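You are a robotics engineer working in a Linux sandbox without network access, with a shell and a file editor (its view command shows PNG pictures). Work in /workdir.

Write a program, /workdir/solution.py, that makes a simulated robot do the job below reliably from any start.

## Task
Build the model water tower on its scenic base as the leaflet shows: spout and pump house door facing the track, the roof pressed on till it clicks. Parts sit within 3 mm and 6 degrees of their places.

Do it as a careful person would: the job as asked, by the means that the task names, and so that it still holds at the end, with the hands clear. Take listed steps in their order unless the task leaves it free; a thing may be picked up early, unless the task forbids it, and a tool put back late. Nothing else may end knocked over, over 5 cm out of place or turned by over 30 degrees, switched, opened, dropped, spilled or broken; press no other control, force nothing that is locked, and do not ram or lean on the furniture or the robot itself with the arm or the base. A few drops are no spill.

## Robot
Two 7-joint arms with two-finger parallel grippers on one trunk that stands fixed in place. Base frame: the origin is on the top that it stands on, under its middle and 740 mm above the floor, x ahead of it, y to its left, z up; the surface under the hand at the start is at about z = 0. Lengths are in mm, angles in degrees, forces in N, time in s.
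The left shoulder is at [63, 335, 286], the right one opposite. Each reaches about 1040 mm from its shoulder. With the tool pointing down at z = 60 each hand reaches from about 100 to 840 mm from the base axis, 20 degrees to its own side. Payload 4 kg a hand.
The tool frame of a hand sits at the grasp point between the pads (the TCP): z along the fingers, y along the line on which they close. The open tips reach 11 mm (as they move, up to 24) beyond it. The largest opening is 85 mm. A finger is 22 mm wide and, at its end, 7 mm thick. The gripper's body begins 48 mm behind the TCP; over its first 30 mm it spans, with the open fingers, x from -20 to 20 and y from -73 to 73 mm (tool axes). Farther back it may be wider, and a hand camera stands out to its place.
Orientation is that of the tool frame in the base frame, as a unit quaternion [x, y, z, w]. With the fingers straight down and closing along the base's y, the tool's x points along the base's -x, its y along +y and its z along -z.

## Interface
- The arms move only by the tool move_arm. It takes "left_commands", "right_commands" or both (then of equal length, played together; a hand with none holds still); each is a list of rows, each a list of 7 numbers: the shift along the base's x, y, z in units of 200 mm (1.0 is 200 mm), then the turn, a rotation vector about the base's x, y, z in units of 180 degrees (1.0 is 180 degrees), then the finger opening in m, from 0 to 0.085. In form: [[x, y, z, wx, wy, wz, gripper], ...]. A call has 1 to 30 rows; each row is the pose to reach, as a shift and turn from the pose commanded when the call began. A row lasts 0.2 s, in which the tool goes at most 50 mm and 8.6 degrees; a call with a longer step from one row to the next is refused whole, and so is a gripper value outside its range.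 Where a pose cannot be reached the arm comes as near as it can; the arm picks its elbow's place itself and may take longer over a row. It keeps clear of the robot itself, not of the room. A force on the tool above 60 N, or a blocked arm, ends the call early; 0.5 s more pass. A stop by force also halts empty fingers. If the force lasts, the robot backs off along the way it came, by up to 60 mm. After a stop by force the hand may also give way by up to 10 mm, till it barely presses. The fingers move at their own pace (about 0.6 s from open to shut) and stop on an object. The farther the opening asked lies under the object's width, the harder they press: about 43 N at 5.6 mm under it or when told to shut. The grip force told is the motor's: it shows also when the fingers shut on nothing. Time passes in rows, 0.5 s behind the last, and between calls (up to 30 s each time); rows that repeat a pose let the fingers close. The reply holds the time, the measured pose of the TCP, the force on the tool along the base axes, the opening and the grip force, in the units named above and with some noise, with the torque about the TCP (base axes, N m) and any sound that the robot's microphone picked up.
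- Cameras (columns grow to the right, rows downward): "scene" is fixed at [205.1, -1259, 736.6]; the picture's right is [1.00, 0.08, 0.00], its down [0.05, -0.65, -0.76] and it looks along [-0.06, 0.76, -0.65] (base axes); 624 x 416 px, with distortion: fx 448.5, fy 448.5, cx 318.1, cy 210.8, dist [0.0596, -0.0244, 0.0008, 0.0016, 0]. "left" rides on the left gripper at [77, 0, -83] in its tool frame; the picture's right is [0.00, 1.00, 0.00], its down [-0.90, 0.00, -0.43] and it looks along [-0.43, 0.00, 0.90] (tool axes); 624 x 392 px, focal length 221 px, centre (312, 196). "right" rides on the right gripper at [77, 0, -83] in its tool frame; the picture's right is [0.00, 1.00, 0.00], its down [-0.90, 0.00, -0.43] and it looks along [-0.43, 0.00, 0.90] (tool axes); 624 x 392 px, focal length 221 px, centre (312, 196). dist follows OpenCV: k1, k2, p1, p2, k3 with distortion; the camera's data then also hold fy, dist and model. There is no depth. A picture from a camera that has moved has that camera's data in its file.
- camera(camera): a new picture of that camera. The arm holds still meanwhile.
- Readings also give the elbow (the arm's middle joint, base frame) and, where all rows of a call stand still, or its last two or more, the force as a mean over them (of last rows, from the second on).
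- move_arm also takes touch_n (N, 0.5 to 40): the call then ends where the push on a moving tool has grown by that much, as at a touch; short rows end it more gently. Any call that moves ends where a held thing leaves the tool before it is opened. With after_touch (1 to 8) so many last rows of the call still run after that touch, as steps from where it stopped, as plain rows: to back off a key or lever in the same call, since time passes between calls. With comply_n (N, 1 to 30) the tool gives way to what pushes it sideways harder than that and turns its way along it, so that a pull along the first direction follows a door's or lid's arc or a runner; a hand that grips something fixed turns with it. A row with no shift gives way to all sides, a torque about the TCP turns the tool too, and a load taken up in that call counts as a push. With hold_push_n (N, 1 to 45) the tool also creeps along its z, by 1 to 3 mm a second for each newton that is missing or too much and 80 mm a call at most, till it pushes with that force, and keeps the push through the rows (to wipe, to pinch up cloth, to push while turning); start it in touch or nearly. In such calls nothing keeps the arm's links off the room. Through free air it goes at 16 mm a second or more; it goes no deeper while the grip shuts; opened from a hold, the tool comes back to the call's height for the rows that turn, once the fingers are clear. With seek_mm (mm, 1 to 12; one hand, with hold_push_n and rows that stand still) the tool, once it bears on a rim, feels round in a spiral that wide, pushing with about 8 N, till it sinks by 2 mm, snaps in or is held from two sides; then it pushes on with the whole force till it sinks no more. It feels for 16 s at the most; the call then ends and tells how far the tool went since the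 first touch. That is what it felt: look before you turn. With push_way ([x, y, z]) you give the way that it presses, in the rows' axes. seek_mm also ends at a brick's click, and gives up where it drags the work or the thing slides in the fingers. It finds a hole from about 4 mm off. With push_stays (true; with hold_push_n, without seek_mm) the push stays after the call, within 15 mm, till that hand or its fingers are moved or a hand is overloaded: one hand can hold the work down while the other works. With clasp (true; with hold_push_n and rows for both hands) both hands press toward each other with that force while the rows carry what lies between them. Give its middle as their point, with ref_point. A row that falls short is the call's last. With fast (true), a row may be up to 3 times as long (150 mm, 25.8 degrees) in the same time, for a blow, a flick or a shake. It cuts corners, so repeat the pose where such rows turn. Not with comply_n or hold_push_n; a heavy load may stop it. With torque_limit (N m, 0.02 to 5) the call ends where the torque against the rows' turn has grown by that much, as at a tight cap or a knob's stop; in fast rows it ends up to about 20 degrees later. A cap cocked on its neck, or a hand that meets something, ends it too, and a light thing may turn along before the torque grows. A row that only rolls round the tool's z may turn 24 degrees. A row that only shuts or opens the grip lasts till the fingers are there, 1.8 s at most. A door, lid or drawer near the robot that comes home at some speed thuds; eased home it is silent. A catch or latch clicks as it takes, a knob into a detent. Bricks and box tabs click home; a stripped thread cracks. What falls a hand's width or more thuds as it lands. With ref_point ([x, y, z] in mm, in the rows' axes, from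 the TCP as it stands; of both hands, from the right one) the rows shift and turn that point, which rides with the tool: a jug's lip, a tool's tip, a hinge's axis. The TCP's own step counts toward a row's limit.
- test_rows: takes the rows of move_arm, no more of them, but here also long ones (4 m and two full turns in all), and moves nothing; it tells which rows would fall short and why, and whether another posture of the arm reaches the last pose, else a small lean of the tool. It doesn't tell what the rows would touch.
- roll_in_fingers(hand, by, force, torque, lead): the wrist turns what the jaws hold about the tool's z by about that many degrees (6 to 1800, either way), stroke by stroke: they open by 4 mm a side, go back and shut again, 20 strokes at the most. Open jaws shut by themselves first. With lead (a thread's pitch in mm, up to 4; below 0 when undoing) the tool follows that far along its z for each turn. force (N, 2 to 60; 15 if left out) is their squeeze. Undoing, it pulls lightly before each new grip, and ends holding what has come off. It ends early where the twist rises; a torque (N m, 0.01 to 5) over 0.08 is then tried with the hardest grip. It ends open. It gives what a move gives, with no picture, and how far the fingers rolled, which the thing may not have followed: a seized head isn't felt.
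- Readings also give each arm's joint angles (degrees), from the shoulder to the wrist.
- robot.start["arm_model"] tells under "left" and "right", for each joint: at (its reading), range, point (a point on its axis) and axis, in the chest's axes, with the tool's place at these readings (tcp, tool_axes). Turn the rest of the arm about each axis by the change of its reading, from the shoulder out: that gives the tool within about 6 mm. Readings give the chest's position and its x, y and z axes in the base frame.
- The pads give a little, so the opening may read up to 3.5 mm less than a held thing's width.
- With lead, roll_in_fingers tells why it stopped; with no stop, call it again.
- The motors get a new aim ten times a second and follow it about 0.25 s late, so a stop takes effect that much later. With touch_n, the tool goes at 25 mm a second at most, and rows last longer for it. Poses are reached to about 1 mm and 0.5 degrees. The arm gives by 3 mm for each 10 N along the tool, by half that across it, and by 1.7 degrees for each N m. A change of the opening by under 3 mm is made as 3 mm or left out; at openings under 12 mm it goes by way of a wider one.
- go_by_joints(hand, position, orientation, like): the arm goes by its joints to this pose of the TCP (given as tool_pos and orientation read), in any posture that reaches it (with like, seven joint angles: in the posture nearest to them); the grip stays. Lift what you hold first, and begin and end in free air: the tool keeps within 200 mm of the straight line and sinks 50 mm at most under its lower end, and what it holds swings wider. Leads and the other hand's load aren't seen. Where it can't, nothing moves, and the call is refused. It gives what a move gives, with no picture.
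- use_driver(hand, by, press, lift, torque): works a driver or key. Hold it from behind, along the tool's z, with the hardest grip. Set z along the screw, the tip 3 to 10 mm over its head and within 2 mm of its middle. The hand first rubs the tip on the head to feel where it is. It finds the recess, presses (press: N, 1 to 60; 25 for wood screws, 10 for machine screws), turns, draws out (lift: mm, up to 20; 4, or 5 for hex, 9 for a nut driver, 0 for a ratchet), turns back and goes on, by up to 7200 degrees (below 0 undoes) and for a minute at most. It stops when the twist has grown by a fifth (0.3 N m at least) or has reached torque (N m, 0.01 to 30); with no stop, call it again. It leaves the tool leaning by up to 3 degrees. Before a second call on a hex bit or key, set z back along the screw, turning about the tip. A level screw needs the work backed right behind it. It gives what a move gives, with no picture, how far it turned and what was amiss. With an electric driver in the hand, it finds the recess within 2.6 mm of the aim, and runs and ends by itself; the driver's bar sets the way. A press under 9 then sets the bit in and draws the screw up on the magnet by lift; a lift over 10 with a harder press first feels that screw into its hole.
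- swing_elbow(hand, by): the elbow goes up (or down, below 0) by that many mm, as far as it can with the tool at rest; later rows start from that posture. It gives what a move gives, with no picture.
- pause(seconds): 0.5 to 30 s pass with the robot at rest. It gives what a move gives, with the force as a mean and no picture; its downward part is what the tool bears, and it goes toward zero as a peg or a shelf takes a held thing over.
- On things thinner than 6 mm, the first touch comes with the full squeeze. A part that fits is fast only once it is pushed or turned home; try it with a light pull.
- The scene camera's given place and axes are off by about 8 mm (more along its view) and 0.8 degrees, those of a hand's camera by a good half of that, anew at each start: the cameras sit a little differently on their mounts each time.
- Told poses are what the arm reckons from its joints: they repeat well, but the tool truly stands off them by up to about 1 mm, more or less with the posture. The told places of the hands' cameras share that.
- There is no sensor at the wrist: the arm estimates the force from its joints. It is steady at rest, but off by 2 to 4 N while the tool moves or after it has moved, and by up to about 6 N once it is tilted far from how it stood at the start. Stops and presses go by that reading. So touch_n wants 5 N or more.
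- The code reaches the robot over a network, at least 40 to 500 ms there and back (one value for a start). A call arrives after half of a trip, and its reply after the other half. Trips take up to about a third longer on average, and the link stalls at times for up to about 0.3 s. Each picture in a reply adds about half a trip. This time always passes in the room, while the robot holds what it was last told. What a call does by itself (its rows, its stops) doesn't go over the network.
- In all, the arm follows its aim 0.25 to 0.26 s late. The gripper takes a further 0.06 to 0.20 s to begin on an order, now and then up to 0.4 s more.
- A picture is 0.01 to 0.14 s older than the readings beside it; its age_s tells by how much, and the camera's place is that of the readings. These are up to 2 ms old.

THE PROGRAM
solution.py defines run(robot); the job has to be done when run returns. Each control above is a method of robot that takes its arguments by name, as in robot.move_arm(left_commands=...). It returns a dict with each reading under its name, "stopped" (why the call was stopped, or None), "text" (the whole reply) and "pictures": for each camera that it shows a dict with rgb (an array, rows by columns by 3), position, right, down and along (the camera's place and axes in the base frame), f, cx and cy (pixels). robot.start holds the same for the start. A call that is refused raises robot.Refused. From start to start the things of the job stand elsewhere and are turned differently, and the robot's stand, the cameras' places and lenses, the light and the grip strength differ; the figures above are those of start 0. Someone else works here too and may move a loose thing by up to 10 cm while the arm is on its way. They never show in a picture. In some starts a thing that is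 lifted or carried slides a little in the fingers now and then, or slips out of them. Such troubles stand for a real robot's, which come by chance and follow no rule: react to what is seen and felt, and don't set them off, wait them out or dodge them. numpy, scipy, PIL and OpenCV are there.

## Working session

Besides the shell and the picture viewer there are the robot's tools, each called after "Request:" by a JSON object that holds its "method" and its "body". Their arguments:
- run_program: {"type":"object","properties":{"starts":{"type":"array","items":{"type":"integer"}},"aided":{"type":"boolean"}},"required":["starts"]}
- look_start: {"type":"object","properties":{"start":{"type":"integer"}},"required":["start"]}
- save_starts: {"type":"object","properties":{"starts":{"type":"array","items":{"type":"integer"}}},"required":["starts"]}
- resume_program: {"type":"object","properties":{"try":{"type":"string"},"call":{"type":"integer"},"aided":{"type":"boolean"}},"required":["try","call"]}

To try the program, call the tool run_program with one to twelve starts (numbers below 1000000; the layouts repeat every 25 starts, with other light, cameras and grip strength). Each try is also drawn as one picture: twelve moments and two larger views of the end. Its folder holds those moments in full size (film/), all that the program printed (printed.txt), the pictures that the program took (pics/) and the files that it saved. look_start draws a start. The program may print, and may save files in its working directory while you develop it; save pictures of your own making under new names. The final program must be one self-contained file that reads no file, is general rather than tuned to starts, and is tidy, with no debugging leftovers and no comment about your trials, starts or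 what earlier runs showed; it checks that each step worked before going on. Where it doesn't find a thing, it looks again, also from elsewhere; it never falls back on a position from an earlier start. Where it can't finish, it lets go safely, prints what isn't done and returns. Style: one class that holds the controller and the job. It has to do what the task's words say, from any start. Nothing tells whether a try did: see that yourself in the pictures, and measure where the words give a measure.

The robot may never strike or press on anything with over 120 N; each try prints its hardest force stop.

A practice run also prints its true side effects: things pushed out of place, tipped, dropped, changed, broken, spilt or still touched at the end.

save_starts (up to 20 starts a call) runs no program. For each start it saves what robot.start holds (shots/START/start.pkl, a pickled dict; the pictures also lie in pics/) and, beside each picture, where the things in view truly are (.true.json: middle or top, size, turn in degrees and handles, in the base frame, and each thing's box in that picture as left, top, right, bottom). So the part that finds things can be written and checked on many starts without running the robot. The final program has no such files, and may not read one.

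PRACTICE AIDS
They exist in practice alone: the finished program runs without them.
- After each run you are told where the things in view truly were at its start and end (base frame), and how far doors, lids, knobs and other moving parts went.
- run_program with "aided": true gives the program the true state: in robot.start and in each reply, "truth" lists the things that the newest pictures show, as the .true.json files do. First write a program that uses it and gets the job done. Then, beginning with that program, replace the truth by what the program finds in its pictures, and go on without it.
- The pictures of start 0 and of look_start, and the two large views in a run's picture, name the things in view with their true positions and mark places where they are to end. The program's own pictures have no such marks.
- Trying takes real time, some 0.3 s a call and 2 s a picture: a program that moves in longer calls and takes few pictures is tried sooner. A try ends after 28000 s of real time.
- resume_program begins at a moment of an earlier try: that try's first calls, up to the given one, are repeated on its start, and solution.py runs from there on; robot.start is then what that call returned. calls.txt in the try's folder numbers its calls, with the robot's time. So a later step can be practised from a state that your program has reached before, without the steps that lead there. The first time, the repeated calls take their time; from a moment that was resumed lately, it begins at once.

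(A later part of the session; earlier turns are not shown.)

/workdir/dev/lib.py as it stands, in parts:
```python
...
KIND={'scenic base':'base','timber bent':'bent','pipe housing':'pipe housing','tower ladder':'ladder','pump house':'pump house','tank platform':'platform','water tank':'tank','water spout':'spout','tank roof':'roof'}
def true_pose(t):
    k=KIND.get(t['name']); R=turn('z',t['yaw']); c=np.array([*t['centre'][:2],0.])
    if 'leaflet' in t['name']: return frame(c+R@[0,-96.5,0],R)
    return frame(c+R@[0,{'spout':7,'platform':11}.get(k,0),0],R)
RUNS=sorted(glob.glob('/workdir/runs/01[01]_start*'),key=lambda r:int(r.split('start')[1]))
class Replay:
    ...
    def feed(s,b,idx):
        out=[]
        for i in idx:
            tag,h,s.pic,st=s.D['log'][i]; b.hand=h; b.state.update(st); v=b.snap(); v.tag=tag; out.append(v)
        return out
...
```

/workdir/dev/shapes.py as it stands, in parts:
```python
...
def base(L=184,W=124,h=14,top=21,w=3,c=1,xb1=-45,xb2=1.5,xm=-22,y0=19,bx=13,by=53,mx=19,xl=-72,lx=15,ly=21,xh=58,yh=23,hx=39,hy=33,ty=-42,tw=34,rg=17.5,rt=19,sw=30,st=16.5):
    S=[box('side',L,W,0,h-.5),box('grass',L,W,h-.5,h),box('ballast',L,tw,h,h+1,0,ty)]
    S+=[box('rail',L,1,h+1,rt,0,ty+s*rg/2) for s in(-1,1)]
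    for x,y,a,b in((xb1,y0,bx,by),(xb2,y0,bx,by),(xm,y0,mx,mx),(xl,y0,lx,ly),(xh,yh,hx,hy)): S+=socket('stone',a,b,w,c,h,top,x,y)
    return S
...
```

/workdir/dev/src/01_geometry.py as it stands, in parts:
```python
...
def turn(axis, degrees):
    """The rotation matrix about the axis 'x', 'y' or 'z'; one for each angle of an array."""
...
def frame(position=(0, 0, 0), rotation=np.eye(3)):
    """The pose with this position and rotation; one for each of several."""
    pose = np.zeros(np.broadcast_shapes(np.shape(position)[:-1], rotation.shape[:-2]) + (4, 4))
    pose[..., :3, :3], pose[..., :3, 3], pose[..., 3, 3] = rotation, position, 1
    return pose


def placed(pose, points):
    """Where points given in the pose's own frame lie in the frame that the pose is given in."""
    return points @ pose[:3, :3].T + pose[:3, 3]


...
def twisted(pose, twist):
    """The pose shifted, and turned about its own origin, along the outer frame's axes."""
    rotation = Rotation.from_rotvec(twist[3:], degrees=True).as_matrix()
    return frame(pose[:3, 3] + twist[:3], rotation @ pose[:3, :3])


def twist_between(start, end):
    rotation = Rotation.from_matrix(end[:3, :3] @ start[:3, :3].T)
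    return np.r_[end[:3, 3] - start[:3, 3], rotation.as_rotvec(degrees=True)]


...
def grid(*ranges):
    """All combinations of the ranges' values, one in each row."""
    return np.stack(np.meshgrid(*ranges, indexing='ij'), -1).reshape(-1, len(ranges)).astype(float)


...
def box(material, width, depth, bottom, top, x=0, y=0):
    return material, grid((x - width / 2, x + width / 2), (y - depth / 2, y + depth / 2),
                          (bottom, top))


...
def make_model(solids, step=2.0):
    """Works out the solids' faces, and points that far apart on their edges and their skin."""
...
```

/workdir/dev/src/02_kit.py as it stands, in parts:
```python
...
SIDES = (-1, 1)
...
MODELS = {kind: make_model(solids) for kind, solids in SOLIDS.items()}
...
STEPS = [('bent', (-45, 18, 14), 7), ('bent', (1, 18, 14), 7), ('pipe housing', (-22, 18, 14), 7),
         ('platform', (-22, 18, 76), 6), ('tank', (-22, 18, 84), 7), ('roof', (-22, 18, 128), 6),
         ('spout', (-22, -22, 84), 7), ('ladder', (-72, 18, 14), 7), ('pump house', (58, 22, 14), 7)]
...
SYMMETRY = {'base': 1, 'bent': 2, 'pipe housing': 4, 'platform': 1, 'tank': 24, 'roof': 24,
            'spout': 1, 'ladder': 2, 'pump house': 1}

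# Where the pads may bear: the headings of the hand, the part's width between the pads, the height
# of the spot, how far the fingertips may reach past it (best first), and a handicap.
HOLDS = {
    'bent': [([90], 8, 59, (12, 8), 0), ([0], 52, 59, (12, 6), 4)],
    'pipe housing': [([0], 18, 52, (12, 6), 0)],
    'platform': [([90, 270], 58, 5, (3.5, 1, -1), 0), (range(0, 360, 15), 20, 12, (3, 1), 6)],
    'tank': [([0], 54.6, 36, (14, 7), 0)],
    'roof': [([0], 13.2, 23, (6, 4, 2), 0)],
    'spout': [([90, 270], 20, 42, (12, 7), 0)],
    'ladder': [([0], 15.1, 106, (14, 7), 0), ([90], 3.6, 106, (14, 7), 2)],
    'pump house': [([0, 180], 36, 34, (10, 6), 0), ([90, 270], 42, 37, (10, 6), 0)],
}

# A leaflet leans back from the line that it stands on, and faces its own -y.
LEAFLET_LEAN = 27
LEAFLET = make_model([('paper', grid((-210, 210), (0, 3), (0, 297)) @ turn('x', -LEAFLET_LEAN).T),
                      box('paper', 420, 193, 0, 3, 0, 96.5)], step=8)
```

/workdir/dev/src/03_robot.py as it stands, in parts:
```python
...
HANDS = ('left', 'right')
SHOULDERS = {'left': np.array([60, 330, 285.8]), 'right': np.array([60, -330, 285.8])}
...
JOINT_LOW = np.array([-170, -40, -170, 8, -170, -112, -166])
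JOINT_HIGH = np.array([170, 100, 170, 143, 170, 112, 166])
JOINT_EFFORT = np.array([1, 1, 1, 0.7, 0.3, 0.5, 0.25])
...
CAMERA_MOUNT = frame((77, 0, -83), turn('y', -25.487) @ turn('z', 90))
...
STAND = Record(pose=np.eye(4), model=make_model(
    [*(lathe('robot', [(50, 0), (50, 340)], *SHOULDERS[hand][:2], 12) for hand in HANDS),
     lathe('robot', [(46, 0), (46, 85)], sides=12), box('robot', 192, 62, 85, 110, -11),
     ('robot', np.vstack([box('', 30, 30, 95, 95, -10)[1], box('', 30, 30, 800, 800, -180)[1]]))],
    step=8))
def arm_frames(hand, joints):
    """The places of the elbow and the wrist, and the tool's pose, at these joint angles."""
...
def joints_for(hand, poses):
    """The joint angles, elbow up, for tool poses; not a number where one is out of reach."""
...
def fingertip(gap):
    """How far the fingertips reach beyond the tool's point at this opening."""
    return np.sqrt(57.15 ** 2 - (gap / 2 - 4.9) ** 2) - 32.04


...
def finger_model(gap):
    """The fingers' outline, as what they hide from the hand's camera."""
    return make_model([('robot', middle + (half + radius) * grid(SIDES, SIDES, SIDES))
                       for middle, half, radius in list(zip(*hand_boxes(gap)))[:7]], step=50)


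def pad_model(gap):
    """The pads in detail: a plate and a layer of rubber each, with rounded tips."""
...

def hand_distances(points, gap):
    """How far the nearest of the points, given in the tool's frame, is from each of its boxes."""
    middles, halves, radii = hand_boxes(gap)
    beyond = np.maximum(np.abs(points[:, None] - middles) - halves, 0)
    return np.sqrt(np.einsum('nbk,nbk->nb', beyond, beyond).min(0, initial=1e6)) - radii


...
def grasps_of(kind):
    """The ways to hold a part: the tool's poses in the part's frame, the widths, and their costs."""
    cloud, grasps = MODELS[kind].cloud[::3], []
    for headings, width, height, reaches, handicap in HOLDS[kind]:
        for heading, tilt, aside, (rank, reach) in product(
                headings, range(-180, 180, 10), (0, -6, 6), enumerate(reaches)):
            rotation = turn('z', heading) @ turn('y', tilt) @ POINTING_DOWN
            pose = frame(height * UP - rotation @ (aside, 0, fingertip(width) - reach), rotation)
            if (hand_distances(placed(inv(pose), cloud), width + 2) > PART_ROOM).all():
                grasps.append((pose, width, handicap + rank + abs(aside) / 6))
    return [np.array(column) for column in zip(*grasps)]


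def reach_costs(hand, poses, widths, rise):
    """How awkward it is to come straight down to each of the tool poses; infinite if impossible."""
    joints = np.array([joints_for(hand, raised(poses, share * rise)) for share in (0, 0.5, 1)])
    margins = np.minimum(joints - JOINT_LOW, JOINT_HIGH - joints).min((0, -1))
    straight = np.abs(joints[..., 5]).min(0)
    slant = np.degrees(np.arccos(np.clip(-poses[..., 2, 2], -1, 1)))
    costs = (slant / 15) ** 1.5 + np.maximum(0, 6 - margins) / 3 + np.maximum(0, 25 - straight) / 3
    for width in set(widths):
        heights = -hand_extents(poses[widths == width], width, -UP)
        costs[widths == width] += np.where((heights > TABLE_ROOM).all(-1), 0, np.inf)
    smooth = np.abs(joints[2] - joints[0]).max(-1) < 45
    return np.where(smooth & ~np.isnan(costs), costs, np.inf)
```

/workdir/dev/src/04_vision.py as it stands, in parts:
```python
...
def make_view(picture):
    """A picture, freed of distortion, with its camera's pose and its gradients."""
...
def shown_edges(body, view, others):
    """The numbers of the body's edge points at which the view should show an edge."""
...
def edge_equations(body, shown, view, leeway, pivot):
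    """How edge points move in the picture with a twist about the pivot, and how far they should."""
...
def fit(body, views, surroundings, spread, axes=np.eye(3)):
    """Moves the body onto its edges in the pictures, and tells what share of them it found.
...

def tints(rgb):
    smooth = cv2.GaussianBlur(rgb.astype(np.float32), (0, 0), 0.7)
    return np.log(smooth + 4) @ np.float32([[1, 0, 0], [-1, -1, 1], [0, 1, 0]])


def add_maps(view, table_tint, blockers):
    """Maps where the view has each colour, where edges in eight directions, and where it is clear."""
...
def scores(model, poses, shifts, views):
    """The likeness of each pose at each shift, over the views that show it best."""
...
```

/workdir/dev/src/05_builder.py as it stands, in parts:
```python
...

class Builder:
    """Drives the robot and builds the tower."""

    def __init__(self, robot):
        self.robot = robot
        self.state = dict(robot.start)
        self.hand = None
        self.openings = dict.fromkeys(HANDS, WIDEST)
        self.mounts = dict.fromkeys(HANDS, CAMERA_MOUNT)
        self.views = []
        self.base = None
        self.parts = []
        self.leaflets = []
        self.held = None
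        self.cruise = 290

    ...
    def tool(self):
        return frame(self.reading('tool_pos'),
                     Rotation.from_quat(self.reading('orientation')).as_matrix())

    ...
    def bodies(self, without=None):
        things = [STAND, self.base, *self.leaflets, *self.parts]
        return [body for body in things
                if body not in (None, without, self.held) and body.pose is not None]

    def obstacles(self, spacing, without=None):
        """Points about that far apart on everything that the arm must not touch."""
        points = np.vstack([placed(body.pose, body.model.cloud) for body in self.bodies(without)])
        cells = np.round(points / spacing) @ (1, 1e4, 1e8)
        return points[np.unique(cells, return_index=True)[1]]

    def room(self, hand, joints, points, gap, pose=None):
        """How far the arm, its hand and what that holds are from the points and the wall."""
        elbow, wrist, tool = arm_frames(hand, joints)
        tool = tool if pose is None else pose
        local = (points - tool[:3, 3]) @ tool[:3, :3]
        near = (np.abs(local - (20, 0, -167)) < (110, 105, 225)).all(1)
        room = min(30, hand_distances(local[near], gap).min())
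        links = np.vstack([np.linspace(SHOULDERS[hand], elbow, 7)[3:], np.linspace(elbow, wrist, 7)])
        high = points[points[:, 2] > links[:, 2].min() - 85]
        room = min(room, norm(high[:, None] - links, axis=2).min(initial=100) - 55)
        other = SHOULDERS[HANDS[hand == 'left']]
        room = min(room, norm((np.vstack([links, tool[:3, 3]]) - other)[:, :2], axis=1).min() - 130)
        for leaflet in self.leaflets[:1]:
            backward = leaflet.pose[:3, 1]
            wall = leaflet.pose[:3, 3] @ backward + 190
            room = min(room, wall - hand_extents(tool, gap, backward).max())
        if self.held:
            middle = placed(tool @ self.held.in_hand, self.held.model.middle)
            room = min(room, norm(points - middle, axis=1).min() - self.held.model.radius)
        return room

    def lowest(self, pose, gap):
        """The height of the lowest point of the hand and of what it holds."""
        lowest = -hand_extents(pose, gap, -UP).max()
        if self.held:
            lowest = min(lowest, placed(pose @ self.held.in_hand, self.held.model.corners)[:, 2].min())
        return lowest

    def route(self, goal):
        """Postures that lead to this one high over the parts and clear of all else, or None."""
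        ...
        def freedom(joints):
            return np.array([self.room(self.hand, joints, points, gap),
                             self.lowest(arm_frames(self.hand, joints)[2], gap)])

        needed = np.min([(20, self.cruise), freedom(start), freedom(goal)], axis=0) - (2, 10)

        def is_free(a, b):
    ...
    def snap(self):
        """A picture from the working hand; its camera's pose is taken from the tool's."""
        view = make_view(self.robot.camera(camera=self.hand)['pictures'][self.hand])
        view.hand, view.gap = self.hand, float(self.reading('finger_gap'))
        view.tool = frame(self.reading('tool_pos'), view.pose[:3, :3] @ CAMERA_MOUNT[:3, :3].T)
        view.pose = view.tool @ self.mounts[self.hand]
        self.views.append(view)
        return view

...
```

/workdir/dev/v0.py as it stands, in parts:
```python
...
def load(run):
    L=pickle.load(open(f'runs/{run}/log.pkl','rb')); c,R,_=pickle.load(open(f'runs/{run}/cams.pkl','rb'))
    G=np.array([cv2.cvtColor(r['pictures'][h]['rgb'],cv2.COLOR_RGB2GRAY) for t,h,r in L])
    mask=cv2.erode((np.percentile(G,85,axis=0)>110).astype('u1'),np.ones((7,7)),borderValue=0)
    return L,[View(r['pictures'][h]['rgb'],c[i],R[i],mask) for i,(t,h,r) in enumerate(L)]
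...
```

```bash
cd /workdir && python3 - <<'E'
p='dev/src/05_builder.py'; s=open(p).read()
s=s.replace('''        return [body for body in things
                if body not in (None, without, self.held) and body.pose is not None]
''','''        return [body for body in things
                if body is not without and body is not self.held and body.pose is not None]
''')
s=s.replace("self.base = None\n","self.base = Record(kind='base', model=MODELS['base'], pose=None)\n")
s=s.replace('''        if self.held:
            middle = placed(tool @ self.held.in_hand, self.held.model.middle)
            room = min(room, norm(points - middle, axis=1).min() - self.held.model.radius)
        return room
''','''        return room

    def load_room(self, pose, points):
        """How far the held part is from the points."""
        if not self.held:
            return 30
        model = self.held.model
        local = placed(inv(pose @ self.held.in_hand), points) - model.middle
        return norm(np.maximum(np.abs(local) - np.ptp(model.corners, axis=0) / 2, 0), axis=1).min()
''')
s=s.replace("How far the arm, its hand and what that holds are from the points and the wall.","How far the arm and its hand are from the points, the other arm and the wall.")
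s=s.replace('''            return np.array([self.room(self.hand, joints, points, gap),
                             self.lowest(arm_frames(self.hand, joints)[2], gap)])

        needed = np.min([(20, self.cruise), freedom(start), freedom(goal)], axis=0) - (2, 10)
''','''            tool = arm_frames(self.hand, joints)[2]
            return np.array([self.room(self.hand, joints, points, gap),
                             self.load_room(tool, points), self.lowest(tool, gap)])

        needed = np.min([(20, 15, self.cruise), freedom(start), freedom(goal)], axis=0) - (2, 2, 10)
''')
s=s.rstrip('\n')+'''

    # ---- choosing a hand and a grasp

    def rise(self, pose):
        """How far over a part's pose its carrying begins or ends."""
        towers = [placed(part.pose, part.model.corners)[:, 2].max() + 15 for part in self.parts
                  if part.seat is not None and norm(part.pose[:2, 3] - pose[:2, 3]) < 110]
        return max(max([CRUISE, *towers]) - pose[2, 3], 45)

    def crowding(self, hand, pose, gap, points):
        """How tight the way straight down to a tool pose is; infinite if it is blocked."""
        room = np.inf
        for stage in (raised(pose, height) for height in (0, 25, 60)):
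            room = min(room, self.room(hand, joints_for(hand, stage), points, gap, stage))
            if not room > 1.5:
                return np.inf
        return 30 / room - 1

    def best_transfer(self, part, start, end, hands=HANDS):
        """The best hand and grasp to carry a part from one pose to another, or None."""
        grasps, widths, handicaps = grasps_of(part.kind)
        points = self.obstacles(3, part)
        spins = frame(rotation=turn('z', np.arange(0, 360, 360 / SYMMETRY[part.kind])))
        stations = np.array([start @ spins, end @ spins])
        tools = stations[:, None] @ grasps[:, None]
        spans = np.broadcast_to(widths[:, None], tools.shape[1:3])
        costs = np.array([[reach_costs(hand, tools[k], spans, self.rise(stations[k, 0]))
                           for k in (0, 1)] for hand in hands])
        extra = handicaps + [[0 if hand == self.hand else 6] for hand in hands]
        checked = set()
        while True:
            totals = extra + costs.min(3).sum(1)
            if not np.isfinite(totals.min()):
                return None
            h, g = np.unravel_index(totals.argmin(), totals.shape)
            ends = [(h, k, g, costs[h, k, g].argmin()) for k in (0, 1)]
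            if checked.issuperset(ends):
                return Record(cost=totals[h, g], hand=hands[h], grasp=grasps[g], width=widths[g],
                              start=stations[0, ends[0][3]], end=stations[1, ends[1][3]])
            for index in set(ends) - checked:
                gap = round(widths[g]) + SPARE[index[1]]
                costs[index] += self.crowding(hands[h], tools[index[1:]], gap, points)
                checked.add(index)

'''
s=s.replace('''class Builder:''','''# The height at which things are carried, and how much wider than a part the fingers open to take
# it and to let it go.
CRUISE = 135
SPARE = (13, 7)


class Builder:''')
open(p,'w').write(s)
E
cat > tmp/p2.py <<'E'
exec(open('dev/lib.py').read())
ALL=pickle.load(open('tmp/all.pkl','rb'))
def world(i):
    b=Builder(Record(start={})); T=ALL[i]
    b.base.pose=true_pose([t for t in T if t['name']=='scenic base'][0])
    b.leaflets=[Record(model=LEAFLET,pose=true_pose(t)) for t in sorted(T,key=lambda t:t['name'],reverse=True) if 'leaflet' in t['name']]
    b.parts=[Record(kind=KIND[t['name']],model=MODELS[KIND[t['name']]],pose=true_pose(t),seat=None) for t in T if t['name'] in KIND and t['name']!='scenic base']
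    b.hand=min(HANDS,key=lambda h:norm(SHOULDERS[h]-b.base.pose[:3,3])); return b
def slant(p): return np.degrees(np.arccos(-p[2,2]))
if __name__=='__main__':
  for i in eval(sys.argv[1]):
    b=world(i); txt=[]; t=time.time()
    for kind,place,rim in STEPS:
        c=[p for p in b.parts if p.kind==kind and p.seat is None]
        if not c: continue
        T=b.base.pose@frame(place); R=[(b.best_transfer(p,p.pose,T),p) for p in c]; r,p=min(R,key=lambda x:x[0].cost if x[0] else 1e9)
        if r: b.hand=r.hand; txt.append(f"{kind.split()[-1][:4]} {r.hand[0]}{r.cost:.0f}/{slant(r.start@r.grasp):.0f}")
        else: txt.append(f"{kind.split()[-1][:4]} NONE(pick{b.best_transfer(p,p.pose,p.pose) is not None:d} put{b.best_transfer(p,T,T) is not None:d})")
        p.pose=T; p.seat=frame(place)
    print(i,' '.join(txt),round(time.time()-t),flush=True)
E
export OMP_NUM_THREADS=1 OPENBLAS_NUM_THREADS=1; (python3 tmp/p2.py "sorted(ALL)[::2]" > tmp/o0 2>&1 & python3 tmp/p2.py "sorted(ALL)[1::2]" > tmp/o1 2>&1; wait); cat tmp/o0 tmp/o1 | sort -n
```

```text
                                    ~~~~~~~~~~~~~~~^^^^^^^^^^^^
                                    ~~~~~~~~~~~~~~~^^^^^^^^^^^^
    T=b.base.pose@frame(place); R=[(b.best_transfer(p,p.pose,T),p) for p in c]; r,p=min(R,key=lambda x:x[0].cost if x[0] else 1e9)
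    T=b.base.pose@frame(place); R=[(b.best_transfer(p,p.pose,T),p) for p in c]; r,p=min(R,key=lambda x:x[0].cost if x[0] else 1e9)
  File "/workdir/tmp/p2.py", line 16, in <module>
  File "/workdir/tmp/p2.py", line 16, in <module>
  File "<string>", line 383, in reach_costs
  File "<string>", line 383, in reach_costs
  File "<string>", line 857, in best_transfer
  File "<string>", line 857, in best_transfer
Traceback (most recent call last):
Traceback (most recent call last):
TypeError: unhashable type: 'numpy.ndarray'
TypeError: unhashable type: 'numpy.ndarray'
```

```bash
cd /workdir && sed -i 's/for width in set(widths):/for width in np.unique(widths):/' dev/src/03_robot.py && export OMP_NUM_THREADS=1 OPENBLAS_NUM_THREADS=1; (python3 tmp/p2.py "sorted(ALL)[::2]" > tmp/o0 2>&1 & python3 tmp/p2.py "sorted(ALL)[1::2]" > tmp/o1 2>&1; wait); cat tmp/o0 tmp/o1 | sort -n
```

```text
0 bent r2/10 bent r5/20 hous r5/10 plat r16/30 tank r0/0 roof r2/0 spou r8/0 ladd r2/0 hous r2/10 5
1 bent l0/0 bent l1/0 hous l3/0 plat l5/0 tank l4/20 roof l3/10 spou l9/20 ladd l5/10 hous l2/10 7
2 bent r3/10 bent r6/20 hous r7/10 plat l18/30 tank r7/10 roof r2/0 spou r3/0 ladd r6/10 hous r4/10 2
3 bent r2/10 bent r3/10 hous r14/20 plat r10/20 tank r1/10 roof r2/0 spou r11/20 ladd r6/10 hous r9/10 4
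4 bent l0/0 bent l2/0 hous l4/0 plat l8/0 tank l7/30 roof l7/20 spou l4/0 ladd l4/10 hous NONE(pick1 put1) 6
6 bent r0/0 bent r1/0 hous r4/0 plat r4/0 tank r0/0 roof l9/0 spou l5/0 ladd l2/0 hous l2/10 11
7 bent l3/0 bent l1/0 hous l4/0 plat l4/0 tank l1/10 roof l10/30 spou l5/10 ladd l14/40 hous NONE(pick1 put1) 4
8 bent r3/20 bent r4/10 hous l11/10 plat l10/10 tank r10/20 roof r3/10 spou r8/10 ladd r9/20 hous r2/10 7
9 bent r6/0 bent r1/0 hous r3/0 plat r9/0 tank l7/0 roof l2/0 spou l17/20 ladd l9/0 hous l2/10 7
10 bent l0/0 bent l1/0 hous l3/0 plat l6/10 tank l4/20 roof l7/20 spou l5/10 ladd l13/30 hous NONE(pick1 put1) 4
11 bent r2/10 bent r8/30 hous r27/30 plat r10/10 tank r1/10 roof r2/0 spou r4/0 ladd r3/0 hous r4/10 6
12 bent r1/10 bent r3/10 hous NONE(pick1 put1) plat r9/20 tank r1/0 roof r3/0 spou r6/0 ladd r3/0 hous r12/10 5
13 bent l3/10 bent l4/10 hous l27/30 plat l11/10 tank l2/10 roof l4/10 spou l8/20 ladd l9/20 hous l11/40 2
14 bent r0/0 bent r1/0 hous l33/30 plat l12/10 tank l0/0 roof r17/30 spou r7/20 ladd r4/10 hous l8/10 15
15 bent l4/10 bent l4/10 hous l28/40 plat l7/10 tank l5/20 roof l3/10 spou l4/0 ladd l23/30 hous l7/20 3
16 bent r1/10 bent r4/10 hous r3/0 plat r12/30 tank r1/10 roof r2/0 spou r17/30 ladd r2/0 hous r9/0 3
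17 bent r1/10 bent r2/10 hous r6/10 plat r17/30 tank r2/0 roof r2/0 spou r6/10 ladd r3/0 hous r4/10 2
18 bent r1/0 bent r2/0 hous r3/0 plat r13/20 tank r0/0 roof r6/20 spou r9/0 ladd r2/0 hous r11/40 3
19 bent l0/0 bent l2/10 hous l5/0 plat l6/10 roof l1/10 spou l5/10 ladd l11/30 hous NONE(pick1 put0) 4
20 bent l2/10 bent l2/0 hous l5/10 plat l14/20 tank l0/0 roof l3/10 spou l3/0 ladd l23/30 hous l8/30 3
21 bent l1/10 bent l2/10 hous l7/0 plat l6/0 tank l2/10 roof l2/0 spou NONE(pick1 put1) ladd l5/10 hous l4/10 4
22 bent l0/0 bent l2/10 hous l7/10 plat l8/0 tank l3/10 roof l2/0 spou l3/0 ladd l2/0 hous l2/10 5
23 bent l0/0 bent l2/10 hous l5/0 plat l6/10 tank l4/20 roof l3/10 spou l13/30 ladd l6/10 hous r8/10 4
24 bent r3/10 bent r2/10 hous r7/10 plat r15/20 tank r1/10 roof r3/0 spou r6/10 ladd r6/10 hous r7/30 4
30 bent l6/20 bent l3/10 hous l6/10 plat l10/10 tank l2/10 roof l3/10 spou l8/10 ladd l7/10 hous NONE(pick1 put1) 5
```

```bash
cd /workdir && sed -i "s/'pipe housing': \[(\[0\], 18, 52, (12, 6), 0)\],/'pipe housing': [([0], 18, 52, (10,), 0), ([0], 18, 57, (8, 5), 1)],/" dev/src/02_kit.py && cat > tmp/p3.py <<'E'
__name__='x'
exec(open('tmp/p2.py').read())
i,kind0=int(sys.argv[1]),sys.argv[2]
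b=world(i)
if i==19: b.parts.append(Record(kind='tank',model=MODELS['tank'],pose=frame((0,900,0)),seat=None))
for kind,place,rim in STEPS:
    p=[p for p in b.parts if p.kind==kind and p.seat is None][0]; T=b.base.pose@frame(place)
    if kind==kind0: break
    p.pose=T; p.seat=frame(place)
G,W,C=grasps_of(kind); pts=b.obstacles(3,p); print(T[:3,3],p.pose[:3,3],b.rise(T))
for h in HANDS:
  for rise in (b.rise(T),60):
    tools=T@G; c=reach_costs(h,tools,W,rise); ok=np.flatnonzero(np.isfinite(c)); print(h,rise,len(ok))
    res=[]
    for g in ok:
        d=hand_distances(placed(inv(tools[g]),pts),round(W[g])+7); res.append((d.min(),d.argmin(),W[g],slant(tools[g]),c[g],*joints_for(h,tools[g])))
    if res: print(np.array(sorted(res,reverse=True)[:4]))
E
python3 tmp/p3.py 19 'pump house'
```

```text
[265.33 368.78  14.  ] [227. 452.   0.] 161.0
left 161.0 51
[[  -2.      8.     36.     20.      2.16   10.34   27.47    0.    138.88   28.31   31.05 -160.89]
 [  -2.      8.     36.     20.      2.05   10.55   26.76    0.    138.53   27.38   32.   -160.04]
 [  -2.      8.     36.     10.      3.57    3.14   22.8     0.    142.89   21.86   21.82 -148.  ]
 [  -2.      7.     36.     20.      2.16   10.34   27.47    0.    138.88   28.31   31.05   19.11]]
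left 60 51
[[  -2.      8.     36.     20.      2.16   10.34   27.47    0.    138.88   28.31   31.05 -160.89]
 [  -2.      8.     36.     20.      2.05   10.55   26.76    0.    138.53   27.38   32.   -160.04]
 [  -2.      8.     36.     10.      3.57    3.14   22.8     0.    142.89   21.86   21.82 -148.  ]
 [  -2.      7.     36.     20.      2.16   10.34   27.47    0.    138.88   28.31   31.05   19.11]]
right 161.0 112
[[ -2.     8.    36.    20.     1.54  66.66  63.36   0.    49.25 -19.87  57.89  66.57]
 [ -2.     8.    36.    20.     1.54  66.56  62.98   0.    49.38 -19.84  58.15  66.58]
 [ -2.     8.    36.    10.     1.6   69.61  66.77   0.    38.48  -8.69  69.11  57.09]
 [ -2.     8.    36.    10.     1.11  69.66  67.09   0.    38.5   -8.71  68.77  57.1 ]]
right 60 120
[[ -2.     8.    36.    20.     1.54  66.66  63.36   0.    49.25 -19.87  57.89  66.57]
 [ -2.     8.    36.    20.     1.54  66.56  62.98   0.    49.38 -19.84  58.15  66.58]
 [ -2.     8.    36.    10.     0.54  70.45  68.5    0.    34.88  -8.5   70.83  55.94]
 [ -2.     8.    36.    10.     0.54  70.4   68.19   0.    34.85  -8.49  71.18  55.94]]
```

```bash
cd /workdir && python3 - <<'E'
p='dev/src/02_kit.py'; s=open(p).read()
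a=s.index('# Where the pads may bear'); b=s.index('# A leaflet leans')
s=s[:a]+'''# Where the pads may bear: the headings of the hand, the part's width between the pads, the height
# of the spot, how far the fingertips may reach past it (best first), how far the pads may lie
# aside of it, and a handicap.
HOLDS = {
    'bent': [([90], 8, 59, (12, 8), 12, 0), ([0], 52, 59, (12, 6), 6, 4)],
    'pipe housing': [([0], 18, 52, (10,), 6, 0), ([0], 18, 57, (8, 5), 6, 1)],
    'platform': [([90, 270], 58, 5, (3.5, 1, -1), 6, 0), (range(0, 360, 15), 20, 12, (3, 1), 0, 8)],
    'tank': [([0], 54.6, 36, (14, 7), 0, 0)],
    'roof': [([0], 13.2, 23, (6, 4, 2), 6, 0)],
    'spout': [([90, 270], 20, 42, (12, 7), 6, 0)],
    'ladder': [([0], 15.1, 106, (14, 7), 6, 0), ([90], 3.6, 106, (14, 7), 0, 2)],
    'pump house': [([0, 180], 36, 34, (10, 6), 12, 0), ([90, 270], 42, 37, (10, 6), 6, 0)],
}

'''+s[b:]
open(p,'w').write(s)
p='dev/src/03_robot.py'; s=open(p).read()
s=s.replace("for headings, width, height, reaches, handicap in","for headings, width, height, reaches, play, handicap in").replace("range(-180, 180, 10), (0, -6, 6), enumerate","range(-180, 180, 10), range(-play, play + 1, 6), enumerate")
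s=s.replace("170, 100, 170, 143,","170, 100, 170, 144,")
open(p,'w').write(s)
E
export OMP_NUM_THREADS=1 OPENBLAS_NUM_THREADS=1; (python3 tmp/p2.py "sorted(ALL)[::2]" > tmp/o0 2>&1 & python3 tmp/p2.py "sorted(ALL)[1::2]" > tmp/o1 2>&1; wait); cat tmp/o0 tmp/o1 | sort -n;  python3 tmp/p3.py 19 'pump house'
```

```text
0 bent r2/10 bent r4/10 hous r5/10 plat NONE(pick1 put1) tank r0/0 roof r2/0 spou r7/0 ladd r2/0 hous r2/10 5
1 bent l0/0 bent l1/0 hous l3/0 plat l5/0 tank l4/20 roof l3/10 spou l9/20 ladd l4/10 hous l2/10 6
2 bent r2/10 bent r5/20 hous r6/10 plat l18/30 tank r7/10 roof r2/0 spou r3/0 ladd r5/10 hous r4/10 3
3 bent r2/10 bent r2/10 hous r10/20 plat r10/10 tank r1/10 roof r2/0 spou r10/20 ladd r6/10 hous r9/10 3
4 bent l0/0 bent l1/0 hous l3/0 plat l8/0 tank l7/30 roof l7/20 spou l4/0 ladd l3/10 hous NONE(pick1 put1) 5
6 bent r0/0 bent r1/0 hous r4/0 plat r4/0 tank r0/0 roof l9/0 spou l5/0 ladd l2/0 hous l2/10 12
7 bent l3/0 bent l1/0 hous l4/0 plat l4/0 tank l1/10 roof l9/30 spou l5/10 ladd l14/40 hous NONE(pick1 put1) 6
8 bent r3/10 bent r3/10 hous r10/20 plat r10/20 tank r4/20 roof r3/10 spou r7/10 ladd r9/20 hous r2/10 6
9 bent r6/0 bent r1/0 hous r3/0 plat r11/0 tank r6/20 roof r2/0 spou l23/20 ladd l9/0 hous l2/10 6
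10 bent l0/0 bent l1/0 hous l3/0 plat l6/10 tank l4/20 roof l7/20 spou l5/10 ladd l12/30 hous NONE(pick1 put1) 5
11 bent r2/10 bent r8/30 hous r19/40 plat r12/10 tank r1/10 roof r2/0 spou r4/0 ladd r2/0 hous r3/10 5
12 bent r1/10 bent r3/10 hous r21/40 plat r9/20 tank r1/0 roof r3/0 spou r5/0 ladd r2/0 hous r10/10 5
13 bent l3/10 bent l3/10 hous l11/20 plat l11/10 tank l2/10 roof l4/10 spou l8/10 ladd l8/20 hous l10/40 2
14 bent r0/0 bent r1/0 hous l25/40 plat l13/20 tank l0/0 roof r16/30 spou r7/20 ladd r4/10 hous l8/10 13
15 bent l4/10 bent l3/10 hous l19/40 plat l7/10 tank l5/20 roof l3/10 spou l3/0 ladd l23/30 hous l6/20 3
16 bent r1/10 bent r4/10 hous r3/0 plat r12/30 tank r1/10 roof r2/0 spou r16/30 ladd r2/0 hous r9/0 3
17 bent r1/10 bent r2/10 hous r6/10 plat NONE(pick1 put1) tank r1/0 roof r2/0 spou r6/10 ladd r3/0 hous r4/10 4
18 bent r1/0 bent r2/0 hous r3/0 plat r16/10 tank r0/0 roof r6/20 spou r9/0 ladd r2/0 hous r11/40 4
19 bent l0/0 bent l2/10 hous l5/0 plat l6/10 roof l1/10 spou l5/10 ladd l10/30 hous NONE(pick1 put1) 6
20 bent l1/10 bent l1/0 hous l5/10 plat l13/10 tank l0/0 roof l3/10 spou l3/0 ladd l17/30 hous l8/30 4
21 bent l1/10 bent l2/10 hous l7/0 plat l5/0 tank l2/10 roof l2/0 spou NONE(pick1 put1) ladd l5/10 hous l3/10 4
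22 bent l0/0 bent l2/10 hous l6/10 plat l10/0 tank l3/10 roof l2/0 spou l3/0 ladd l2/0 hous l2/10 4
23 bent l0/0 bent l2/10 hous l5/0 plat l6/10 tank l4/20 roof l3/10 spou l11/20 ladd l5/10 hous r8/10 5
24 bent r3/10 bent r2/10 hous r6/10 plat NONE(pick1 put1) tank r1/10 roof r2/0 spou r6/10 ladd r5/10 hous r7/30 5
30 bent l5/20 bent l2/10 hous l5/10 plat l10/0 tank l2/10 roof l3/10 spou l8/10 ladd l6/10 hous NONE(pick1 put1) 5
[265.33 368.78  14.  ] [227. 452.   0.] 161.0
left 161.0 83
[[  24.61    0.     36.     50.      7.97  -73.85   46.16    0.    143.64  -57.53   44.19   10.81]
 [  22.04    3.     36.     50.      8.07  -73.31   46.83    0.    143.96  -58.99   43.76   12.09]
 [  -2.      8.     36.     20.      2.03    9.46   26.86    0.    139.47   28.85   30.97 -160.53]
 [  -2.      8.     36.     20.      1.92    9.68   26.15    0.    139.13   27.89   31.92 -159.65]]
left 60 82
[[  24.61    0.     36.     50.      7.99  -73.85   46.16    0.    143.64  -57.53   44.19   10.81]
 [  -2.      8.     36.     20.      2.03    9.46   26.86    0.    139.47   28.85   30.97 -160.53]
 [  -2.      8.     36.     20.      1.92    9.68   26.15    0.    139.13   27.89   31.92 -159.65]
 [  -2.      8.     36.     20.      1.84   10.34   27.47    0.    138.88   28.31   31.05 -160.89]]
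right 161.0 148
[[ -2.     8.    36.    20.     1.54  67.07  63.73   0.    47.99 -19.62  58.59  65.81]
 [ -2.     8.    36.    20.     1.54  66.97  63.35   0.    48.12 -19.59  58.86  65.81]
 [ -2.     8.    36.    20.     1.54  66.66  63.36   0.    49.25 -19.87  57.89  66.57]
 [ -2.     8.    36.    20.     1.54  66.56  62.98   0.    49.38 -19.84  58.15  66.58]]
right 60 160
[[ -1.31   8.    36.    10.     0.54  70.79  68.98   0.    32.87  -8.39  72.3   55.36]
 [ -2.     8.    36.    20.     1.54  67.07  63.73   0.    47.99 -19.62  58.59  65.81]
 [ -2.     8.    36.    20.     1.54  66.97  63.35   0.    48.12 -19.59  58.86  65.81]
 [ -2.     8.    36.    20.     1.54  66.66  63.36   0.    49.25 -19.87  57.89  66.57]]
```

```bash
cd /workdir && sed -i "s/58, 5, (3.5, 1, -1), 6, 0)/58, 5, (3.5, 1.5, -0.3, -2, -4), 0, 0)/" dev/src/02_kit.py && python3 - <<'E'
p='dev/src/04_vision.py'; s=open(p).read()
s=s.replace('''def tints(rgb):''','''def fit_mount(mount, base, views, others, spread):
    """Finds how a camera sits on its hand, from its views of the pads and of the base.

    The base moves along, as far as its spread allows. The new mount is returned.
    """
    prior = np.diag(30 / np.square([5, 5, 5, 0.5, 0.5, 0.5, *spread]))
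    start, pads = base.pose, pad_model(views[0].gap)
    for leeways in ((6, 5, 4, 3), (3, 2.5, 2, 1.5), (1.5, 1.2, 1, 0.8, 0.8)):
        sights = []
        for view in views:
            view.pose, own = view.tool @ mount, Record(model=pads, pose=view.tool)
            backing = Record(model=pad_backing(view.gap), pose=view.tool)
            sights.append((view, base, shown_edges(base, view, others + view.foreground)))
            if leeways[0] < 6:
                sights.append((view, own, shown_edges(own, view, [backing])))
        for leeway in leeways:
            normal = prior.copy()
            right = prior @ np.r_[twist_between(mount, CAMERA_MOUNT), twist_between(base.pose, start)]
            for view, body, shown in sights:
                view.pose = view.tool @ mount
                motion, offsets, weights = edge_equations(body, shown, view, leeway, view.pose[:3, 3])
                lever = np.eye(6)
                lever[:3, 3:] = np.radians(np.cross(view.pose[:3, 3] - base.pose[:3, 3], np.eye(3)))
                motion = np.c_[-motion @ np.kron(np.eye(2), view.tool[:3, :3]),
                               motion @ lever * (body is base)]
                weighted = motion.T * weights * (1 if body is base else PADS)
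                normal, right = normal + weighted @ motion, right + weighted @ offsets
            step = np.linalg.solve(normal, right)
            mount, base.pose = twisted(mount, step[:6]), twisted(base.pose, step[6:])
    return mount

PADS = 2

def tints(rgb):''')
open(p,'w').write(s)
p='dev/src/03_robot.py'; s=open(p).read()
s=s.replace('''def hand_distances(''','''def pad_backing(gap):
    """The parts of the fingers that hide some edges of the pads."""
    tip = fingertip(gap)
    return make_model([solid for side in SIDES for solid in (
        box('robot', 14, 12, tip - 40, tip - 4, 0, side * (gap / 2 + 7.5)),
        box('robot', 38, 30, tip - 70, tip - 43, 0, side * (gap / 2 + 19)))], step=50)


def hand_distances(''')
open(p,'w').write(s)
p='dev/src/05_builder.py'; s=open(p).read()
s=s.replace('''        view.pose = view.tool @ self.mounts[self.hand]
''','''        view.pose = view.tool @ self.mounts[self.hand]
        view.foreground = [Record(model=finger_model(round(view.gap)), pose=view.tool)]
''')
open(p,'w').write(s)
E
cat > tmp/c1.py <<'E'
exec(open('dev/lib.py').read())
M=pickle.load(open('tmp/mounts.pkl','rb')); rng=np.random.default_rng(0)
def padfit(m,rgb,g):
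    v=make_view(dict(rgb=rgb,f=221.1,cx=312,cy=196,position=m[:3,3],right=m[:3,0],down=m[:3,1],along=m[:3,2]))
    b=Record(model=pad_model(g),pose=np.eye(4)); fit(b,[v],lambda v:[Record(model=pad_backing(g),pose=np.eye(4))],[5,5,5,.001,.001,.001]); return frame(-b.pose[:3,3])@m
for run,m in list(zip(RUNS,M))[int(sys.argv[1])::2]:
    R=Replay(run); b=Builder(R); V=R.feed(b,range(6)); ref=padfit(*m)
    p0=true_pose([t for t in R.truth if t['name']=='scenic base'][0]); out=[]
    for n,err,spread in ((6,4,[5,5,1,.01,.01,2]),(3,1,[1,1,1,.01,.01,.3])):
        base=Record(model=MODELS['base'],pose=twisted(p0,rng.normal(size=6)*[err,err,0,0,0,err/3])); t=time.time()
        mount=fit_mount(CAMERA_MOUNT,base,V[:n],[STAND],spread)
        out+=[twist_between(ref,mount),twist_between(p0,base.pose)[[0,1,2,5]]]
    print(run[-7:],*out,round(time.time()-t,1))
E
export OMP_NUM_THREADS=1 OPENBLAS_NUM_THREADS=1; (python3 tmp/c1.py 0 > tmp/o0 2>&1 & python3 tmp/c1.py 1 > tmp/o1 2>&1; wait); cat tmp/o0 tmp/o1
```

```text
_start0 [-0.01  0.01 -0.05 -0.05  0.03  0.04] [-0.39  1.25 -0.5  -0.12] [ 0.06  0.06  0.01 -0.02 -0.02  0.05] [ 0.    1.44 -0.31 -0.05] 0.9
_start2 [-0.24  3.47  3.31 -0.05 -0.07  1.94] [ 0.22  0.09 -0.92 -1.83] [ 0.1   0.01  0.16 -0.05 -0.09  0.05] [0.22 0.48 0.33 0.16] 1.3
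_start4 [-1.64 -1.71  0.81 -0.12  0.31 -0.29] [ 0.79  0.12 -0.91  0.68] [-0.04  0.07 -0.07  0.07  0.06 -0.01] [ 0.65  0.22 -0.25  0.24] 0.9
_start7 [-3.63 -0.44 -1.13  0.38  0.54 -1.53] [-0.27  0.12 -0.88  1.69] [-4.67  2.54  1.83  0.46  0.58 -0.43] [-0.1   0.59 -0.67  0.57] 0.8
_start9 [ 0.   -0.04  0.   -0.06 -0.01  0.03] [ 0.61  0.98 -0.39  0.04] [ 0.04  0.02  0.04 -0.07 -0.04  0.08] [ 0.23  0.82 -0.12 -0.11] 0.7
start11 [ 0.05 -0.04  0.04 -0.01 -0.04 -0.01] [-0.58 -0.72 -0.21 -0.12] [ 0.07 -0.35  0.07 -0.03 -0.05 -0.17] [-0.52 -0.37 -0.17  0.02] 0.8
start13 [-0.06  0.09  0.    0.08  0.02 -0.04] [-0.27  0.41 -0.38  0.01] [-0.01  0.22  0.08  0.1  -0.02  0.03] [-0.3   0.68 -0.11 -0.2 ] 0.7
_start1 [-0.13 -0.18 -0.11 -0.01  0.1  -0.11] [-0.15 -0.39 -0.31 -0.09] [-0.13 -0.14 -0.12  0.03  0.1  -0.11] [ 0.01 -0.1  -0.14 -0.03] 1.2
_start3 [-4.47 -4.38  6.05 -0.35  0.48 -0.86] [-0.33  0.06 -2.18  0.53] [-4.53 -3.21  2.04 -0.32  0.63 -0.23] [ 0.43  0.34 -1.17  0.12] 1.1
_start6 [ 0.09  0.04  0.11 -0.03 -0.08  0.06] [-0.3   0.37 -0.36 -0.43] [ 0.18 -0.14  0.22  0.   -0.14 -0.07] [-0.61  0.52  0.1  -0.15] 0.8
_start8 [-0.14  0.84  5.9  -0.03  0.01  0.51] [-0.63 -0.83 -2.61 -0.36] [ 0.09 -1.76  0.7  -0.04  0.07 -0.98] [ 0.01 -0.84 -0.3   0.78] 0.8
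start10 [-0.13  0.86  0.41 -0.13  0.06  0.58] [-0.79  0.22 -0.35 -0.25] [-0.09  0.07 -0.06 -0.09  0.05  0.12] [-0.81  0.2  -0.06 -0.05] 0.7
start12 [ 0.   -0.07 -0.03 -0.08  0.02  0.03] [ 0.37 -0.06 -0.37  0.41] [ 0.03  0.01  0.01 -0.05 -0.01  0.05] [ 0.66  0.13 -0.03  0.22] 0.8
start14 [-0.05 -0.07 -0.05 -0.02  0.05 -0.03] [-1.14  0.15 -0.29  0.37] [-0.05  0.13 -0.05 -0.05  0.05  0.11] [-1.19  0.47 -0.13 -0.02] 0.8
```

```bash
cd /workdir && python3 - <<'E'
p='dev/src/04_vision.py'; s=open(p).read()
a=s.index('def fit_mount'); b=s.index('def tints')
s=s[:a]+s[b:]
s=s.rstrip('\n')+'''


def mount_by_pads(picture, views):
    """Where a camera sits on its hand, from the pads, which all its views show in the same place."""
    still = make_view({**picture, 'rgb': np.percentile([view.rgb for view in views], 60, axis=0)})
    still.pose, gap = CAMERA_MOUNT, views[0].gap
    add_maps(still, 0, [])
    pads, backing = Record(model=pad_model(gap)), Record(model=pad_backing(gap), pose=np.eye(4))
    shifts = grid(*[np.linspace(-13, 13, 27)] * 3)
    table = scores(pads.model, [np.eye(4)], shifts, [still])[0]
    trials = []
    for shift in shifts[np.argsort(-table)[:60:5]]:
        pads.pose = frame(shift)
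        trials.append((fit(pads, [still], lambda _: [backing], [3] * 3 + [0.001] * 3), pads.pose))
    return inv(max(trials, key=lambda trial: trial[0])[1]) @ CAMERA_MOUNT


def mount_by_base(mount, base, views, spread):
    """Turns a camera's mount about the pads till its views agree on the base, which moves along."""
    prior = np.diag(30 / np.square([0.3, 0.3, 0.5, 0.5, 0.5, 0.5, *spread]))
    start, change = base.pose, np.eye(4)
    for leeways in ((5, 4, 3, 3, 2), (2, 1.5, 1.2, 1, 0.8, 0.8)):
        shown = [shown_edges(base, view, [STAND, *view.foreground]) for view in views]
        for leeway in leeways:
            normal = prior
            right = prior @ np.r_[twist_between(change, np.eye(4)), twist_between(base.pose, start)]
            for view, some in zip(views, shown):
                view.pose = view.tool @ change @ mount
                motion, offsets, weights = edge_equations(base, some, view, leeway, base.pose[:3, 3])
                own = edge_equations(base, some, view, leeway, view.tool[:3, 3])[0]
                motion = np.c_[-own @ np.kron(np.eye(2), view.tool[:3, :3]), motion]
                normal = normal + motion.T * weights @ motion
                right = right + motion.T * weights @ offsets
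            step = np.linalg.solve(normal, right)
            change, base.pose = twisted(change, step[:6]), twisted(base.pose, step[6:])
    return change @ mount


'''
open(p,'w').write(s)
E
cat > tmp/c1.py <<'E'
exec(open('dev/lib.py').read())
M=pickle.load(open('tmp/mounts.pkl','rb')); rng=np.random.default_rng(0)
def padfit(m,rgb,g):
    v=make_view(dict(rgb=rgb,f=221.1,cx=312,cy=196,position=m[:3,3],right=m[:3,0],down=m[:3,1],along=m[:3,2]))
    b=Record(model=pad_model(g),pose=np.eye(4)); fit(b,[v],lambda v:[Record(model=pad_backing(g),pose=np.eye(4))],[5,5,5,.001,.001,.001]); return frame(-b.pose[:3,3])@m
for run,m in list(zip(RUNS,M))[int(sys.argv[1])::2]:
    R=Replay(run); b=Builder(R); V=R.feed(b,range(6)); ref=padfit(*m)
    p0=true_pose([t for t in R.truth if t['name']=='scenic base'][0]); out=[]
    for n,err,spread in ((6,4,[5,5,1,.01,.01,2]),(3,1,[1,1,1,.01,.01,.3])):
        base=Record(model=MODELS['base'],pose=twisted(p0,rng.normal(size=6)*[err,err,0,0,0,err/3])); t=time.time()
        mount=mount_by_pads(R.start['pictures'][b.hand],V[:n])
        for v in V: v.pose=v.tool@mount
        mount=mount_by_base(mount,base,V[:n],spread)
        out+=[twist_between(ref,mount),twist_between(p0,base.pose)[[0,1,2,5]]]
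    print(run[-7:],*out,round(time.time()-t,1))
E
export OMP_NUM_THREADS=1 OPENBLAS_NUM_THREADS=1; (python3 tmp/c1.py 0 > tmp/o0 2>&1 & python3 tmp/c1.py 1 > tmp/o1 2>&1; wait); cat tmp/o0 tmp/o1
```

```text
_start0 [ 0.02 -0.1  -0.16 -0.04  0.02 -0.05] [-0.39  1.25 -0.45 -0.02] [ 0.08 -0.05 -0.05 -0.   -0.03 -0.05] [ 0.    1.43 -0.28  0.01] 1.8
_start2 [ 0.13  0.13  0.12  0.01 -0.09  0.08] [0.21 0.11 0.22 0.08] [ 0.12 -0.08  0.15 -0.05 -0.08 -0.02] [0.26 0.44 0.28 0.1 ] 2.2
_start4 [-0.06 -0.75 -0.54  0.08  0.1  -0.5 ] [ 0.8   0.15 -0.18  0.9 ] [-0.01 -0.29 -0.58  0.04  0.06 -0.08] [ 0.64  0.24 -0.13  0.28] 1.5
_start7 [-0.15 -0.32 -0.29 -0.03  0.06 -0.16] [-0.21  0.07 -0.65  0.3 ] [-0.18 -0.67 -0.02 -0.01  0.01 -0.42] [-0.    0.32  0.03  0.55] 2.1
_start9 [ 0.   -0.18 -0.18 -0.05 -0.   -0.09] [ 0.62  0.99 -0.33  0.16] [ 0.02  0.11 -0.07 -0.08 -0.04  0.16] [ 0.25  0.82 -0.09 -0.15] 1.5
start11 [ 0.01 -0.54  0.01  0.02 -0.03 -0.35] [-0.58 -0.73 -0.2   0.22] [ 0.01 -0.72  0.03  0.   -0.04 -0.44] [-0.51 -0.35 -0.17  0.19] 1.4
start13 [-0.1  -0.35 -0.13  0.11  0.03 -0.35] [-0.27  0.4  -0.37  0.33] [-0.03  0.12 -0.    0.08 -0.01  0.04] [-0.3   0.67 -0.12 -0.22] 1.7
_start1 [-0.17 -0.47 -0.24  0.    0.1  -0.3 ] [-0.15 -0.4  -0.31  0.1 ] [-0.16 -0.32 -0.18  0.03  0.11 -0.23] [ 0.01 -0.09 -0.16  0.02] 1.5
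_start3 [ 0.12 -0.94 -0.08  0.04 -0.03 -0.6 ] [-0.15  0.29 -0.04  0.42] [-0.02 -0.48 -0.25  0.1   0.03 -0.33] [ 0.38  0.37 -0.24  0.19] 1.5
_start6 [ 0.05 -0.01 -0.02 -0.03 -0.07  0.03] [-0.29  0.36 -0.35 -0.39] [ 0.13 -0.29  0.16  0.04 -0.13 -0.25] [-0.58  0.51  0.04  0.  ] 1.4
_start8 [-0.08 -0.3  -0.19 -0.    0.06 -0.24] [-0.61 -0.81 -0.3   0.38] [-0.15 -0.55 -0.19 -0.04  0.11 -0.38] [-0.06 -0.98 -0.09  0.59] 1.4
start10 [-0.13 -0.09 -0.21 -0.1   0.08  0.02] [-0.75  0.23 -0.2   0.3 ] [-0.15  0.25 -0.13 -0.12  0.06  0.29] [-0.82  0.19 -0.06 -0.13] 1.6
start12 [-0.03  0.11 -0.16 -0.09  0.02  0.13] [ 0.37 -0.08 -0.34  0.31] [-0.01  0.08 -0.04 -0.06 -0.    0.09] [ 0.66  0.13 -0.03  0.21] 1.5
start14 [-0.03 -0.2  -0.14 -0.01  0.04 -0.14] [-1.12  0.13 -0.29  0.49] [-0.04  0.39 -0.12 -0.09  0.05  0.4 ] [-1.17  0.44 -0.15 -0.2 ] 1.7
```

```bash
cd /workdir && sed -i 's/\[3\] \* 3 + \[0.001\] \* 3), pads.pose))/[3, 3, 3, 0.001, 0.001, 1]), pads.pose))/; s/np.square(\[0.3, 0.3, 0.5, 0.5, 0.5, 0.5, \*spread\])/np.square([0.3, 0.3, 0.5, 0.7, 0.7, 0.15, *spread])/' dev/src/04_vision.py; export OMP_NUM_THREADS=1 OPENBLAS_NUM_THREADS=1; (python3 tmp/c1.py 0 > tmp/o0 2>&1 & python3 tmp/c1.py 1 > tmp/o1 2>&1; wait); cat tmp/o0 tmp/o1
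```

```text
_start0 [ 0.02  0.19 -0.15 -0.05  0.02  0.16] [-0.38  1.25 -0.44 -0.24] [ 0.08  0.24 -0.05 -0.01 -0.03  0.15] [ 0.03  1.44 -0.27 -0.1 ] 2.1
_start2 [ 0.12  0.32  0.13 -0.   -0.09  0.21] [ 0.21  0.11  0.21 -0.05] [ 0.1   0.22  0.16 -0.06 -0.08  0.2 ] [0.28 0.46 0.27 0.02] 2.0
_start4 [-0.17  0.05 -0.28  0.06  0.11 -0.02] [ 0.8   0.15 -0.31  0.41] [-0.05 -0.19 -0.42  0.06  0.07 -0.13] [ 0.66  0.23 -0.2   0.3 ] 2.0
_start7 [-0.12 -0.12 -0.36 -0.03  0.06 -0.05] [-0.21  0.07 -0.64  0.19] [-0.12 -0.12 -0.1  -0.03  0.01 -0.06] [-0.03  0.34  0.03  0.38] 1.4
_start9 [-0.02  0.   -0.17 -0.06 -0.    0.04] [ 0.62  0.98 -0.34  0.02] [ 0.01  0.15 -0.   -0.07 -0.04  0.15] [ 0.24  0.81 -0.1  -0.14] 2.0
start11 [ 0.02  0.18  0.   -0.01 -0.03  0.12] [-0.59 -0.73 -0.18 -0.25] [ 0.06 -0.01  0.04 -0.03 -0.05  0.02] [-0.52 -0.38 -0.15 -0.05] 1.8
start13 [-0.08 -0.13 -0.15  0.11  0.03 -0.22] [-0.27  0.4  -0.37  0.2 ] [-0.04 -0.05 -0.04  0.11 -0.01 -0.16] [-0.3   0.7  -0.12 -0.11] 1.6
_start1 [-0.18 -0.36 -0.22 -0.    0.11 -0.23] [-0.15 -0.39 -0.33  0.02] [-0.17 -0.29 -0.18  0.04  0.11 -0.22] [ 0.01 -0.09 -0.17  0.02] 2.1
_start3 [ 0.08  0.24 -0.   -0.01 -0.03  0.16] [-0.15  0.28 -0.07 -0.32] [-0.04  0.16 -0.17  0.09  0.03  0.02] [ 0.38  0.34 -0.26  0.02] 1.9
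_start6 [ 0.02 -0.11 -0.03 -0.03 -0.06 -0.04] [-0.29  0.36 -0.38 -0.32] [ 0.1  -0.17  0.13  0.02 -0.12 -0.12] [-0.57  0.51  0.01 -0.05] 2.1
_start8 [-0.1  -0.22 -0.2  -0.01  0.06 -0.18] [-0.61 -0.81 -0.32  0.32] [-0.19 -0.34 -0.19 -0.05  0.11 -0.2 ] [-0.07 -0.98 -0.09  0.51] 1.8
start10 [-0.15 -0.13 -0.23 -0.1   0.08  0.01] [-0.74  0.23 -0.22  0.32] [-0.15 -0.06 -0.15 -0.1   0.07  0.05] [-0.79  0.2  -0.08 -0.02] 1.6
start12 [-0.04  0.15 -0.17 -0.09  0.02  0.17] [ 0.37 -0.08 -0.36  0.28] [-0.02  0.14 -0.05 -0.06  0.    0.15] [ 0.66  0.12 -0.05  0.18] 1.6
start14 [-0.02 -0.02 -0.13 -0.02  0.04 -0.01] [-1.13  0.13 -0.29  0.35] [-0.04  0.   -0.1  -0.06  0.04  0.06] [-1.2   0.45 -0.13 -0.05] 1.5
```

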